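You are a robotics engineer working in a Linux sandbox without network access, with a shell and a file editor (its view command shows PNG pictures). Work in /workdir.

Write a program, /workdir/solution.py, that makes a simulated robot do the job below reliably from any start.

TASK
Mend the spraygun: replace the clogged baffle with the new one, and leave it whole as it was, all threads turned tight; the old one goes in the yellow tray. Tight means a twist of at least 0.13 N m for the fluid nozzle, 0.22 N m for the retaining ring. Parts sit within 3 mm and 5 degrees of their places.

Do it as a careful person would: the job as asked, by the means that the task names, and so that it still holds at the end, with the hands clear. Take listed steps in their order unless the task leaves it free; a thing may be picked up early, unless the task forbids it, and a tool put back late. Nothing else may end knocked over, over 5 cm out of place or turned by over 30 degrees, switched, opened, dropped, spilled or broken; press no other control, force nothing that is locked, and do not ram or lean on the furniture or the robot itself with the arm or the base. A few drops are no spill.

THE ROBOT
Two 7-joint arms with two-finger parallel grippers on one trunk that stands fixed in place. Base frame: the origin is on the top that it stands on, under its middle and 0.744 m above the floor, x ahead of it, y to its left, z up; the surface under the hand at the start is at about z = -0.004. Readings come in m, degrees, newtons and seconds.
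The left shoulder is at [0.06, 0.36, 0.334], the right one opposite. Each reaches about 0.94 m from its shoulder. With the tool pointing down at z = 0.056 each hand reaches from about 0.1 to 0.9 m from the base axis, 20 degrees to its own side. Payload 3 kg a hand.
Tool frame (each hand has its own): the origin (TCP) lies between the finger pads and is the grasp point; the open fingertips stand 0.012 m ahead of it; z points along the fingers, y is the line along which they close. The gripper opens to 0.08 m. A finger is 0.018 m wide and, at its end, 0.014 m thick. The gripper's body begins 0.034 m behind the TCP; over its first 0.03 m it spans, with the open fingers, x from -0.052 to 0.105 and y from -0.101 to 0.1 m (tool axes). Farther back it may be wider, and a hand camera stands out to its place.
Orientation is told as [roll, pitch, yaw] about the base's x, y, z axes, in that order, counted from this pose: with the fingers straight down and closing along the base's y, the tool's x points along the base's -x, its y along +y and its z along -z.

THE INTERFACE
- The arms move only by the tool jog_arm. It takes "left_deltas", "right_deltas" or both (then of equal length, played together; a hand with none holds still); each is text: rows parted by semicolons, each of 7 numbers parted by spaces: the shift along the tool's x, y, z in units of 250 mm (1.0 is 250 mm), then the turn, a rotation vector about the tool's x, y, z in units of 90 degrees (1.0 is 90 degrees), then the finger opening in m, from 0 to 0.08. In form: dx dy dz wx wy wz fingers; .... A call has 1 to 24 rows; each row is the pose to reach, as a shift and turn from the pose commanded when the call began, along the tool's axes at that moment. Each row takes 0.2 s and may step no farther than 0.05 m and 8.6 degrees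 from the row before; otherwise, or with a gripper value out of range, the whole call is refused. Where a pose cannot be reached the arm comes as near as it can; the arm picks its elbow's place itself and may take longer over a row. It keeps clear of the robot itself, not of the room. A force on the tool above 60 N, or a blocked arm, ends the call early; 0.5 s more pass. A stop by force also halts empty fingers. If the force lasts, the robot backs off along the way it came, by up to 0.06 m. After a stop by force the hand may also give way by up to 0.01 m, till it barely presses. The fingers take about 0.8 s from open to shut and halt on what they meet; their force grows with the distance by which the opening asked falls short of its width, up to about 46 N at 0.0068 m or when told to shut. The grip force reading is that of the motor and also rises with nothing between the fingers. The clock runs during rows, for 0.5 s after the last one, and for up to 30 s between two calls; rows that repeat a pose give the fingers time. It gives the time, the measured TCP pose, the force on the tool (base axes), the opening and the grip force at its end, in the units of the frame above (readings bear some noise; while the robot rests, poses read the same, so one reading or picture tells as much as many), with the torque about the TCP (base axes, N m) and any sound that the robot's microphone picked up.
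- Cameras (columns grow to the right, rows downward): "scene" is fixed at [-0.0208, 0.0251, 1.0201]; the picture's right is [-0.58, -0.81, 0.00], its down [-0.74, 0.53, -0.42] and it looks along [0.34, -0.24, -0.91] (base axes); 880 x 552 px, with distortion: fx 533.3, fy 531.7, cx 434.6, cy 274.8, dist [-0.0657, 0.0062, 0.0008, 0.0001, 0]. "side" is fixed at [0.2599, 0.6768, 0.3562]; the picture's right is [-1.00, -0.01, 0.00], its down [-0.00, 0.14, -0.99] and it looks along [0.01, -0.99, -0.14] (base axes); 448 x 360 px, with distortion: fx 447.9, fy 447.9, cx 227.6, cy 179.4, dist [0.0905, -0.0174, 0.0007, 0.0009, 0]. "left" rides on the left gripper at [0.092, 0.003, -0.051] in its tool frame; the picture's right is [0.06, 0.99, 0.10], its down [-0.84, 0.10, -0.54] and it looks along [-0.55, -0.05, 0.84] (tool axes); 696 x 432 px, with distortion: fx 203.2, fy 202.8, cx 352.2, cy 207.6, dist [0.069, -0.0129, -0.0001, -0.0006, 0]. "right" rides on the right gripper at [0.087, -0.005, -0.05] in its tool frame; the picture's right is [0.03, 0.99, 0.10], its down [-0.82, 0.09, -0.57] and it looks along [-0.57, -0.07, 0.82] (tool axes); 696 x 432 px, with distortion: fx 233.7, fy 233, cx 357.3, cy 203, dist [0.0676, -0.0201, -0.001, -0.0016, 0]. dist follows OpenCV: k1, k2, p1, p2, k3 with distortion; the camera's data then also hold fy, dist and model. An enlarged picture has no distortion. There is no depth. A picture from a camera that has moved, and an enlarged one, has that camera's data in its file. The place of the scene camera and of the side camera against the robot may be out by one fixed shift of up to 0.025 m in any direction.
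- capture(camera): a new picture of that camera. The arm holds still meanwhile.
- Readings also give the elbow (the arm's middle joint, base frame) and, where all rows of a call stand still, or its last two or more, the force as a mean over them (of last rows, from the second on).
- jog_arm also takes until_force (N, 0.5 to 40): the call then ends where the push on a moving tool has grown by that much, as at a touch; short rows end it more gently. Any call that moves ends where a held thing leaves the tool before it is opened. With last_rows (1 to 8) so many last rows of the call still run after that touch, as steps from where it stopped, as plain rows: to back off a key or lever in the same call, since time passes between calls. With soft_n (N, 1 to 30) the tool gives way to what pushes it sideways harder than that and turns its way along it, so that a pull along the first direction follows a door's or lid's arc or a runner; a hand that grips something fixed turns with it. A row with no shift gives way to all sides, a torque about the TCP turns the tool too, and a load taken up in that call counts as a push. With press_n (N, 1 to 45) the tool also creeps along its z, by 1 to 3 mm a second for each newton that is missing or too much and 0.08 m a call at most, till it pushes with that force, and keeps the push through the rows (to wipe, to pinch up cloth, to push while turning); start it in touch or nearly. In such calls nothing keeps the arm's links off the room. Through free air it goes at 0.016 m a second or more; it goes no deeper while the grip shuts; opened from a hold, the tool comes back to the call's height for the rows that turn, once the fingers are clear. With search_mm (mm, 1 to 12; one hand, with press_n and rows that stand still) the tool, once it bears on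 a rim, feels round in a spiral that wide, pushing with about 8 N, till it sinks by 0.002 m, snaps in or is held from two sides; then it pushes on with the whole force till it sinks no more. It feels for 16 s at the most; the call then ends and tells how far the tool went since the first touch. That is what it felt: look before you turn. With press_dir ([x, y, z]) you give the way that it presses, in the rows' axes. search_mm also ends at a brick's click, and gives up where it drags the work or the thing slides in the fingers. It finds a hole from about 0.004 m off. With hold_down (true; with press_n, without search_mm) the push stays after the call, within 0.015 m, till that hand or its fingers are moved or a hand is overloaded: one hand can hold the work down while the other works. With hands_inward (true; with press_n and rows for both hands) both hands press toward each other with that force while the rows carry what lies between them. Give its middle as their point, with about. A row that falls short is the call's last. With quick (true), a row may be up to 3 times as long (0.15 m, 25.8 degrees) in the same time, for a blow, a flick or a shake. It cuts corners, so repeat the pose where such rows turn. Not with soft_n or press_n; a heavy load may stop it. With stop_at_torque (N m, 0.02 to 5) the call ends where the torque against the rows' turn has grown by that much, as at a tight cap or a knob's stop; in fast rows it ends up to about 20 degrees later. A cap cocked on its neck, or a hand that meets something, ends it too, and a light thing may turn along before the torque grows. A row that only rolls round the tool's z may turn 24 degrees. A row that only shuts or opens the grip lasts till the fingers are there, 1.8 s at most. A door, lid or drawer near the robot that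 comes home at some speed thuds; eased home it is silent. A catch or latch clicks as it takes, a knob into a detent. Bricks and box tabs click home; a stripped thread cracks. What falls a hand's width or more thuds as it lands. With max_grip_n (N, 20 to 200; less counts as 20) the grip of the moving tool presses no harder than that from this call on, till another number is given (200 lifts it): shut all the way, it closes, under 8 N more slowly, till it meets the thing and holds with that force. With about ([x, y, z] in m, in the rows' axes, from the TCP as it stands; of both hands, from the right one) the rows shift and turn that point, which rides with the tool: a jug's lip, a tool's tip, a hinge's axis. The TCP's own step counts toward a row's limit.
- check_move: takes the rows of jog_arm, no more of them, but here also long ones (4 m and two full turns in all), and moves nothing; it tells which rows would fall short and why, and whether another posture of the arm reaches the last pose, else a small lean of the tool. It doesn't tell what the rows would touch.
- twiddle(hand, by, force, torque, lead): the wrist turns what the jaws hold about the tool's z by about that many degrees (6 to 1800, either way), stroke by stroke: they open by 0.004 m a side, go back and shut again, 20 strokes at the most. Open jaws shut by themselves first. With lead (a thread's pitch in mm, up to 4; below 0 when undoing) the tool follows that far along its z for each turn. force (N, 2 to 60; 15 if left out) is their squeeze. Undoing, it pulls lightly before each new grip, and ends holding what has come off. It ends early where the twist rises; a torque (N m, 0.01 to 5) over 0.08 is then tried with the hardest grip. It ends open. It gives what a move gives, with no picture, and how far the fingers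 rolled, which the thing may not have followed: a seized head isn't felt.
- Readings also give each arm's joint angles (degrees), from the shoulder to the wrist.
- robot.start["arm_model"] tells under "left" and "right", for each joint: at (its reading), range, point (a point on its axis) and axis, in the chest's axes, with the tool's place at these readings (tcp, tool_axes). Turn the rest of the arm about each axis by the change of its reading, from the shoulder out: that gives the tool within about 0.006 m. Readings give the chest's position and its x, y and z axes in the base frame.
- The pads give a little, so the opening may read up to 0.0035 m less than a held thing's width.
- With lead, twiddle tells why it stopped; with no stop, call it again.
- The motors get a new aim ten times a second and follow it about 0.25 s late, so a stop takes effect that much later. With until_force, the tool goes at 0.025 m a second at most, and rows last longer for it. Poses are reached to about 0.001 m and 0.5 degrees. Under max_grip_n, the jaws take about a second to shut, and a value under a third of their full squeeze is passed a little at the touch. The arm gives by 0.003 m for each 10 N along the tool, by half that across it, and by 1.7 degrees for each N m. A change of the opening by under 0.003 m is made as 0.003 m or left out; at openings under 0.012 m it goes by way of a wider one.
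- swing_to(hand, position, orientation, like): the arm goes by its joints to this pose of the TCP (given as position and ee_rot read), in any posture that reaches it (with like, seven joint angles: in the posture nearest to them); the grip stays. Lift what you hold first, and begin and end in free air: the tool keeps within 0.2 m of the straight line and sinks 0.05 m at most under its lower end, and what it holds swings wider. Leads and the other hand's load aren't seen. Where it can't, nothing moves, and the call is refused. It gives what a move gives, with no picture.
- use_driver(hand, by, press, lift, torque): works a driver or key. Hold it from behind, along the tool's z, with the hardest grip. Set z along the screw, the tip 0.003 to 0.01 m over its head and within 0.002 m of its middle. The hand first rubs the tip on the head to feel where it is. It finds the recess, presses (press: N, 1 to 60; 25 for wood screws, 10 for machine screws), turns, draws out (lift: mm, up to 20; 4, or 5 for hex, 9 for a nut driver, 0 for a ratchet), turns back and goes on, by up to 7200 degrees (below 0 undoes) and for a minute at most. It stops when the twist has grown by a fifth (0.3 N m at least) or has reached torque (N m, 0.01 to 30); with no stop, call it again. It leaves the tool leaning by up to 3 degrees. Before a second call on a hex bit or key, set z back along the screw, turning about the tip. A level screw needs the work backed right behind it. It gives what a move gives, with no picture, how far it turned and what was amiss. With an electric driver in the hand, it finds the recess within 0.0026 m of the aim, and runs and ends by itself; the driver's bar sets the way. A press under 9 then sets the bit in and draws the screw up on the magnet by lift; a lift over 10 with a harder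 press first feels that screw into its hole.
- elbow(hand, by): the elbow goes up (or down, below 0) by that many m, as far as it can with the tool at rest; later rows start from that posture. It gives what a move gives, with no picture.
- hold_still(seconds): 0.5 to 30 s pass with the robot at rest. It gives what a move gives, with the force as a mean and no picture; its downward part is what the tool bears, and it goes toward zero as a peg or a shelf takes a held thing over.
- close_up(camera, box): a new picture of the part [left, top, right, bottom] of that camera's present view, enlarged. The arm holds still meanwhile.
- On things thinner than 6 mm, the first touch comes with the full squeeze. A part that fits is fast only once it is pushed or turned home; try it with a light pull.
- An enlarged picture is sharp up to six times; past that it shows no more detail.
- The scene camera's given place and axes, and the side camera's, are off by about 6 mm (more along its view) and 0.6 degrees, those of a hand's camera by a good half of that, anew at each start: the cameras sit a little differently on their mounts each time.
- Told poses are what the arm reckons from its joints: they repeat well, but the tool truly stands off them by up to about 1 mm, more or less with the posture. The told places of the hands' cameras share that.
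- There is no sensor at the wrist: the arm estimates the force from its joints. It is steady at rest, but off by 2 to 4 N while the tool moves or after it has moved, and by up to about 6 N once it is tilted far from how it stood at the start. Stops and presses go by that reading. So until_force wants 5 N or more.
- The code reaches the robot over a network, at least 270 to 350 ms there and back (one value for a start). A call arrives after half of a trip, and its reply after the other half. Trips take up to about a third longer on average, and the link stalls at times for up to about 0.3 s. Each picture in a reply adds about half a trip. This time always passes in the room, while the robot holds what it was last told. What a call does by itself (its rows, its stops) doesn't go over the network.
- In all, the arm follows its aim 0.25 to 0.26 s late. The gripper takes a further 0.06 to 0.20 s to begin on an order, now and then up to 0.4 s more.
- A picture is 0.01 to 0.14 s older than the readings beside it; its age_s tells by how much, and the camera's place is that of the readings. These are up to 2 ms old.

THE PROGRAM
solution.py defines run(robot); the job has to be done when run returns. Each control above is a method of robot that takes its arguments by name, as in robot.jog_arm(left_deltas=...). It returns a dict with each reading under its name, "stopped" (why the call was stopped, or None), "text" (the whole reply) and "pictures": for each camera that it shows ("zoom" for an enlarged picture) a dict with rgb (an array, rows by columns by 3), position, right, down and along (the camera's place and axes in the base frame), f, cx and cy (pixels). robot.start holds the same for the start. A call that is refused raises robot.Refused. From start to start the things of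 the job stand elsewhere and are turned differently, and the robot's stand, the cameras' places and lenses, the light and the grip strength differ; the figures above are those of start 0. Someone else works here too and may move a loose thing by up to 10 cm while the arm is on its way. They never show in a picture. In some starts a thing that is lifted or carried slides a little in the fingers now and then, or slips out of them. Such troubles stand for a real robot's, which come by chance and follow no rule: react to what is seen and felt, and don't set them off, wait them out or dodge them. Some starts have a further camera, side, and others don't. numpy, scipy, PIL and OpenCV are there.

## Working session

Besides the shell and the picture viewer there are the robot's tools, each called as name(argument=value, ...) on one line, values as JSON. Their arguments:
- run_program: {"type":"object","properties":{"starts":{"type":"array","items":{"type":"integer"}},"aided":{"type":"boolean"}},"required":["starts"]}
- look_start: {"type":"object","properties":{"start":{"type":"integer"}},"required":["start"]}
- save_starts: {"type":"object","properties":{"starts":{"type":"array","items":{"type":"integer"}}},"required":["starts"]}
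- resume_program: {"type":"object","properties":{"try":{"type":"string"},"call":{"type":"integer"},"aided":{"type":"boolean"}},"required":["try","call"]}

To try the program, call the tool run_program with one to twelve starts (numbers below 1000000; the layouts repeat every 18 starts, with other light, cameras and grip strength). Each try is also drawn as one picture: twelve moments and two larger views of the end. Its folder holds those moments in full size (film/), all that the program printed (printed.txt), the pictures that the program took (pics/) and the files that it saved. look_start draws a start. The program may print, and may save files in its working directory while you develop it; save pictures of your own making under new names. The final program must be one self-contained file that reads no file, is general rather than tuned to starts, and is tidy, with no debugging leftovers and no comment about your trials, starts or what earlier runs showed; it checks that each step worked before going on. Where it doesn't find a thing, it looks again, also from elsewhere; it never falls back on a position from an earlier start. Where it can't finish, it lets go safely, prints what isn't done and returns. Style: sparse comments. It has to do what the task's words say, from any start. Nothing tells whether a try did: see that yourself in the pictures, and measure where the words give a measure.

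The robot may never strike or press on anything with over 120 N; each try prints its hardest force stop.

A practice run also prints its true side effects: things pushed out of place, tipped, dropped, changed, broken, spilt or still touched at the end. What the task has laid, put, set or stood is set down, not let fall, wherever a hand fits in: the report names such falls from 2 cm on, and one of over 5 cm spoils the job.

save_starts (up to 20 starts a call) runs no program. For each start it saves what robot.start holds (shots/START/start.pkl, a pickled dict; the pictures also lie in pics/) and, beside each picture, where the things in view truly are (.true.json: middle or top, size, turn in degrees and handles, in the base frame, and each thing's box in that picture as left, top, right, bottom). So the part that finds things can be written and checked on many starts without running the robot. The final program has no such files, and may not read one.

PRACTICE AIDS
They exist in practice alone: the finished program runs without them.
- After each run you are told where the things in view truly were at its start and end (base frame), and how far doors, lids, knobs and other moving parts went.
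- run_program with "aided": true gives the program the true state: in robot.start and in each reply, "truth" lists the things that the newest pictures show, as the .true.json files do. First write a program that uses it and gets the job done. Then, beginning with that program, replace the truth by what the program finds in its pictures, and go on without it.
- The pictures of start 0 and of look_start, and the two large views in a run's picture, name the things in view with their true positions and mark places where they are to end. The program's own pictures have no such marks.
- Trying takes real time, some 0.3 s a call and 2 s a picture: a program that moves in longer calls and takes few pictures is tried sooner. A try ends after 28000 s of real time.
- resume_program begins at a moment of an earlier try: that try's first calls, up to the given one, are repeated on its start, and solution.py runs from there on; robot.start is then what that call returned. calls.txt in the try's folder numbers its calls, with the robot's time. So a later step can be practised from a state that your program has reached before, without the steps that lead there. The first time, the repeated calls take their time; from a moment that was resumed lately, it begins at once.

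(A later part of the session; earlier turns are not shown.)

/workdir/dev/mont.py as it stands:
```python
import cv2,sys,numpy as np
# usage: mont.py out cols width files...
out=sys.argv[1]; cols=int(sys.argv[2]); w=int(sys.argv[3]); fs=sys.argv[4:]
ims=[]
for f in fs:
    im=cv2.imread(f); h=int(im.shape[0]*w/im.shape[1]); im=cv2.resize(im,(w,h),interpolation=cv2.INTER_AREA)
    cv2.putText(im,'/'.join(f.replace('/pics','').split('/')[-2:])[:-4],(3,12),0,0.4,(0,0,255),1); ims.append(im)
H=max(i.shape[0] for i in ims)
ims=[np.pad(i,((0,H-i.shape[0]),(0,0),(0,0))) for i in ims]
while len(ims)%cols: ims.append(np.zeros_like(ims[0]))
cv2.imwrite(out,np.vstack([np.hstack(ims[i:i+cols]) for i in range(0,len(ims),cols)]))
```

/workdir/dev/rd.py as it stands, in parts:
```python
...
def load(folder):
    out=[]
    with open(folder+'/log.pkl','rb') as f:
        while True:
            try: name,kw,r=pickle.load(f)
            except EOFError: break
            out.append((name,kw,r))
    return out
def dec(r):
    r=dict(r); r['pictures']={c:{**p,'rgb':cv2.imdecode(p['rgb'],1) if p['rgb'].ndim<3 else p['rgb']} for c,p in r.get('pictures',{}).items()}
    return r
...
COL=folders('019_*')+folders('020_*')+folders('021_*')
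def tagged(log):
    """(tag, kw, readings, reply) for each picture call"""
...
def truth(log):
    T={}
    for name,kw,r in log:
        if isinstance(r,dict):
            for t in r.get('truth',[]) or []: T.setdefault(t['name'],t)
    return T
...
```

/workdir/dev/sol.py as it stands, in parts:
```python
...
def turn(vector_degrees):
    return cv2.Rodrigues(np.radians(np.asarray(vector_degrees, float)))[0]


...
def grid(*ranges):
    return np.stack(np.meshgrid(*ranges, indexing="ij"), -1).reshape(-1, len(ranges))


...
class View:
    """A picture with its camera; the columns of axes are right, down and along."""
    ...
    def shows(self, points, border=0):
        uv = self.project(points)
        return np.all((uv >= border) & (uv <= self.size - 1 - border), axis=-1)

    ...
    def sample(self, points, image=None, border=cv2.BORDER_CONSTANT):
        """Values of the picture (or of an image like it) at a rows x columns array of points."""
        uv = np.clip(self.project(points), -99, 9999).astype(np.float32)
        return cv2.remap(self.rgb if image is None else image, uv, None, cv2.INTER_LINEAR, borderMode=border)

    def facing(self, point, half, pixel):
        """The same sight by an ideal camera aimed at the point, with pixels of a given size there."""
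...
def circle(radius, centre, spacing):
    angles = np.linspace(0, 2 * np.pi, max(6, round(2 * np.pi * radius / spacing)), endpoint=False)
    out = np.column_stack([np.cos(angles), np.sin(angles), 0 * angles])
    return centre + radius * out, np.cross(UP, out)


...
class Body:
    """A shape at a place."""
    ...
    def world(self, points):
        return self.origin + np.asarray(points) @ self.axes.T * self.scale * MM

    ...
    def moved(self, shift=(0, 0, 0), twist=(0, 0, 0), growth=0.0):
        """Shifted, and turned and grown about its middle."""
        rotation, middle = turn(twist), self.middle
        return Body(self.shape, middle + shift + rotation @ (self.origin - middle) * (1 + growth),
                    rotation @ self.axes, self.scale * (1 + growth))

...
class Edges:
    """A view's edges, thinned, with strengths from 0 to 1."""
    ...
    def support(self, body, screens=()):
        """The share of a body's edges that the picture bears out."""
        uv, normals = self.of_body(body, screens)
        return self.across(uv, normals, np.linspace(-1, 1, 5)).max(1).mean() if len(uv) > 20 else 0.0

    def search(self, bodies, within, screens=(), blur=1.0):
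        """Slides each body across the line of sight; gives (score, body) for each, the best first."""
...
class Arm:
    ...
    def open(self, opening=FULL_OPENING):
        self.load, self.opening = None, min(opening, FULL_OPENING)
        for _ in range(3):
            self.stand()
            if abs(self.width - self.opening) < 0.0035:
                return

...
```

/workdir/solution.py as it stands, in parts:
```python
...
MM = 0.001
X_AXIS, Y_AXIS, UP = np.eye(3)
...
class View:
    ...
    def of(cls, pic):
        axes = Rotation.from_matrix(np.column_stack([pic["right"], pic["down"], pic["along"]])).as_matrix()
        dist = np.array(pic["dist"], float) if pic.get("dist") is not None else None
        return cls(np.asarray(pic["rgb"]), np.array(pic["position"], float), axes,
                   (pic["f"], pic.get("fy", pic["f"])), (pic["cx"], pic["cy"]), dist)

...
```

View /workdir/pics/m.jpg

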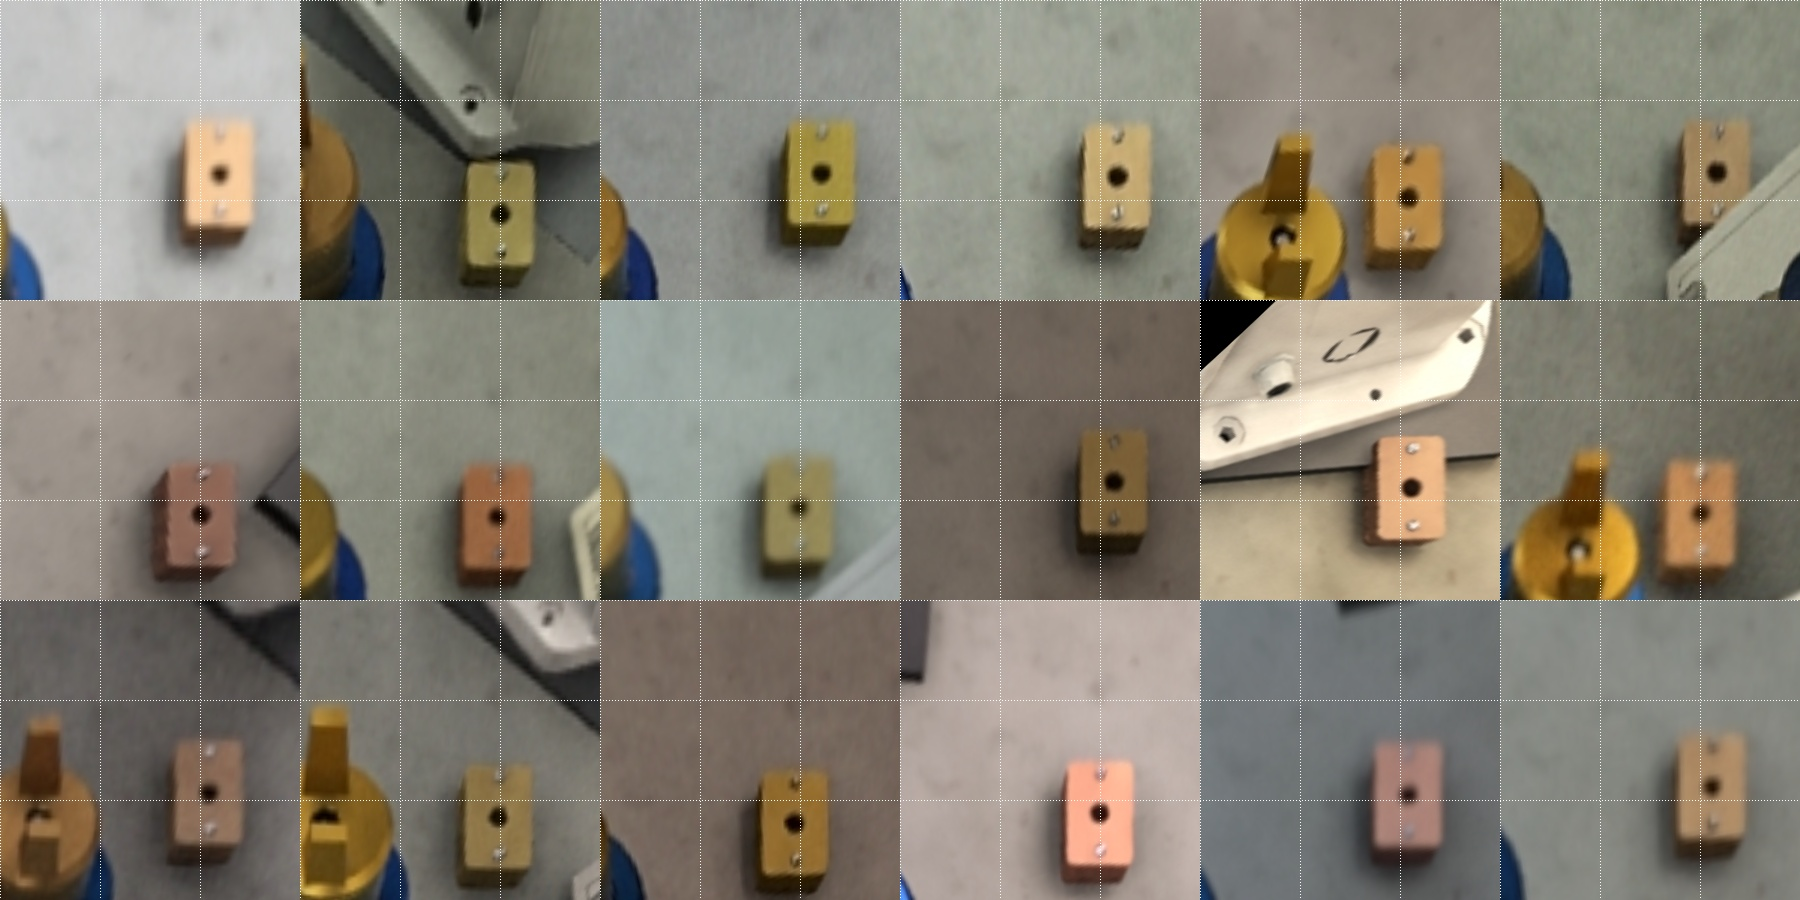

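```bash
cd /workdir && cat > /tmp/t.py <<'EOF'
import sys,time,json; sys.path.insert(0,'/workdir/dev')
from rd import *; from sol import *
np.set_printoptions(precision=2,suppress=True,linewidth=220)
G=grid(np.arange(.1,.45,.01),np.arange(-.3,.3,.01),[0.])[None]
def hsv(v,P,g):
    c=cv2.cvtColor((v.sample(P[None])/g).astype('f4'),cv2.COLOR_RGB2HSV)[0]
    return np.median(c,0)
rows={k:[] for k in('ring','cap','baffle','tray','leaf')}
for f in COL:
    log=load(f); T=truth(log); tg=tagged(log)
    tz=T['baffle']['foot_top_z'][0]; s=(T['retaining ring']['foot_top_z'][1]-tz)/.154
    grey={}
    for tag,tk,rd,kw,r in tg[:3]:
        v=View.of(dec(r)['pictures'][kw['camera']]); grey[kw['camera']]=g=np.median(v.sample(G)[0][v.shows(G[0])],0)
        P=np.array(T['yellow tray']['top'])+circle(.025,0*UP,.003)[0]+[0,.02*(kw['camera']=='scene'),.01]
        rows['tray'].append(hsv(v,P,g))
    for tag,tk,rd,kw,r in tg:
        if tag.split()[0] in('scene','far'):
            v=View.of(dec(r)['pictures']['zoom']); g=grey[kw['camera']]
            off=Y_AXIS*.02*(kw['camera']=='scene')
            if 'head' in tag:
                b=Body(HEAD_SHAPE,[*T['air cap']['centre'][:2],tz+.137*s]+off,turn(UP*T['air cap']['yaw']),s)
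            else: b=Body(BAFFLE_SHAPE,[*T['baffle']['centre'][:2],tz]+off,None,s)
            e=Edges(v.facing(b.middle,.055,.5*MM))
            sc,b=e.search([b.moved(twist=UP*a,growth=k) for a in((0,10,20) if 'baffle' in tag else(0,)) for k in(-.03,0,.03)],.03)[0]
            print(f[-2:],tag,kw['camera'][0],round(sc,2),round(e.support(b),2),end=' | ')
            if sc<.22: continue
            if 'head' in tag:
                rows['ring'].append(hsv(v,b.world(circle(16,UP*16.4,2)[0]),g)); rows['cap'].append(hsv(v,b.world(circle(8,UP*32,2)[0]),g))
            else: rows['baffle'].append(hsv(v,b.world(circle(11.6,UP*10.3,2)[0]),g))
    print()
for k,v in rows.items():
    if v: print(k,len(v)); print(np.percentile(v,[0,5,50,95,100],axis=0).T)
EOF
python3 /tmp/t.py
```

```text
36 scene head s 0.62 0.63 | 36 scene baffle s 0.59 0.69 | 36 far head l 0.57 0.58 | 36 far baffle l 0.44 0.55 | 36 far head r 0.55 0.58 | 36 far baffle r 0.48 0.61 | 
37 scene head s 0.55 0.58 | 37 scene baffle s 0.61 0.66 | 37 far head l 0.38 0.44 | 37 far baffle l 0.5 0.59 | 37 far head r 0.43 0.48 | 37 far baffle r 0.53 0.64 | 
38 scene head s 0.55 0.59 | 38 scene baffle s 0.19 0.32 | 38 far head l 0.52 0.55 | 38 far baffle l 0.45 0.59 | 38 far head r 0.53 0.58 | 38 far baffle r 0.45 0.54 | 
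39 scene head s 0.57 0.61 | 39 scene baffle s 0.52 0.58 | 39 far head l 0.5 0.56 | 39 far baffle l 0.44 0.53 | 39 far head r 0.5 0.56 | 39 far baffle r 0.45 0.54 | 
40 scene head s 0.5 0.57 | 40 scene baffle s 0.59 0.73 | 40 far head l 0.5 0.55 | 40 far baffle l 0.46 0.58 | 40 far head r 0.51 0.55 | 40 far baffle r 0.53 0.71 | 
41 scene head s 0.61 0.63 | 41 scene baffle s 0.24 0.33 | 41 far head l 0.46 0.51 | 41 far baffle l 0.42 0.51 | 41 far head r 0.55 0.58 | 41 far baffle r 0.3 0.39 | 
42 scene head s 0.67 0.68 | 42 scene baffle s 0.55 0.59 | 42 far head l 0.49 0.54 | 42 far baffle l 0.42 0.52 | 42 far head r 0.52 0.56 | 42 far baffle r 0.47 0.54 | 
43 scene head s 0.57 0.61 | 43 scene baffle s 0.6 0.72 | 43 far head l 0.52 0.56 | 43 far baffle l 0.13 0.18 | 43 far head r 0.52 0.56 | 43 far baffle r 0.54 0.65 | 
44 scene head s 0.32 0.41 | 44 scene baffle s 0.12 0.18 | 44 far head l 0.52 0.56 | 44 far baffle l 0.43 0.53 | 44 far head r 0.57 0.6 | 44 far baffle r 0.52 0.57 | 
45 scene head s 0.45 0.52 | 45 scene baffle s 0.29 0.38 | 45 far head l 0.54 0.55 | 45 far baffle l 0.15 0.22 | 45 far head r 0.47 0.52 | 45 far baffle r 0.46 0.56 | 
46 scene head s 0.58 0.61 | 46 scene baffle s 0.55 0.63 | 46 far head l 0.46 0.52 | 46 far baffle l 0.41 0.51 | 46 far head r 0.06 0.08 | 46 far baffle r 0.47 0.55 | 
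47 scene head s 0.54 0.59 | 47 scene baffle s 0.55 0.67 | 47 far head l 0.17 0.2 | 47 far baffle l 0.5 0.64 | 47 far head r 0.55 0.57 | 47 far baffle r 0.5 0.62 | 
48 scene head s 0.6 0.61 | 48 scene baffle s 0.58 0.64 | 48 far head l 0.49 0.51 | 48 far baffle l 0.32 0.39 | 48 far head r 0.51 0.53 | 48 far baffle r 0.48 0.57 | 
49 scene head s 0.66 0.66 | 49 scene baffle s 0.61 0.69 | 49 far head l 0.51 0.55 | 49 far baffle l 0.49 0.59 | 49 far head r 0.47 0.5 | 49 far baffle r 0.51 0.63 | 
50 scene head s 0.17 0.23 | 50 scene baffle s 0.05 0.07 | 50 far head l 0.53 0.57 | 50 far baffle l 0.48 0.59 | 50 far head r 0.54 0.58 | 50 far baffle r 0.49 0.61 | 
51 scene head s 0.59 0.64 | 51 scene baffle s 0.58 0.66 | 51 far head l 0.5 0.56 | 51 far baffle l 0.09 0.12 | 51 far head r 0.51 0.54 | 51 far baffle r 0.32 0.4 | 
52 scene head s 0.57 0.59 | 52 scene baffle s 0.62 0.72 | 52 far head l 0.49 0.53 | 52 far baffle l 0.48 0.58 | 52 far head r 0.56 0.58 | 52 far baffle r 0.51 0.61 | 
53 scene head s 0.57 0.59 | 53 scene baffle s 0.59 0.71 | 53 far head l 0.5 0.54 | 53 far baffle l 0.42 0.53 | 53 far head r 0.53 0.56 | 53 far baffle r 0.48 0.61 | 
ring 51
[[203.02 207.98 215.63 224.67 225.69]
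 [  0.65   0.66   0.74   0.82   0.87]
 [  0.65   0.72   0.98   1.8    1.9 ]]
cap 51
[[24.28 28.89 38.   49.5  54.7 ]
 [ 0.51  0.53  0.62  0.78  0.82]
 [ 0.6   0.77  1.24  1.98  2.62]]
baffle 48
[[  9.7   23.43 243.35 332.52 350.12]
 [  0.01   0.02   0.05   0.13   0.15]
 [  1.2    1.4    1.71   2.24   2.43]]
tray 54
[[ 34.48  37.18  42.9   48.44 229.74]
 [  0.21   0.46   0.72   0.82   0.86]
 [  0.52   1.01   1.28   1.72   1.94]]
```

```bash
cd /workdir && python3 dev/mont.py pics/m.jpg 4 480 runs/02[01]_start{38,41,44,45,48,50,51,53}/pics/004_scene.png runs/021_start{50,51}/pics/00[56]_*.png; python3 - <<'EOF'
import json,glob,numpy as np
P=np.array([json.load(open(f))['position'] for f in glob.glob('/workdir/shots/*/pics/000_scene.json')+glob.glob('/workdir/runs/02*/pics/000_scene.json')])
print(len(P),P.min(0),P.max(0),P.mean(0))
EOF
```

```text
53 [-0.238  -0.2813  0.868 ] [0.738  0.2405 1.3728] [ 0.08889245 -0.09859623  1.0806717 ]
```

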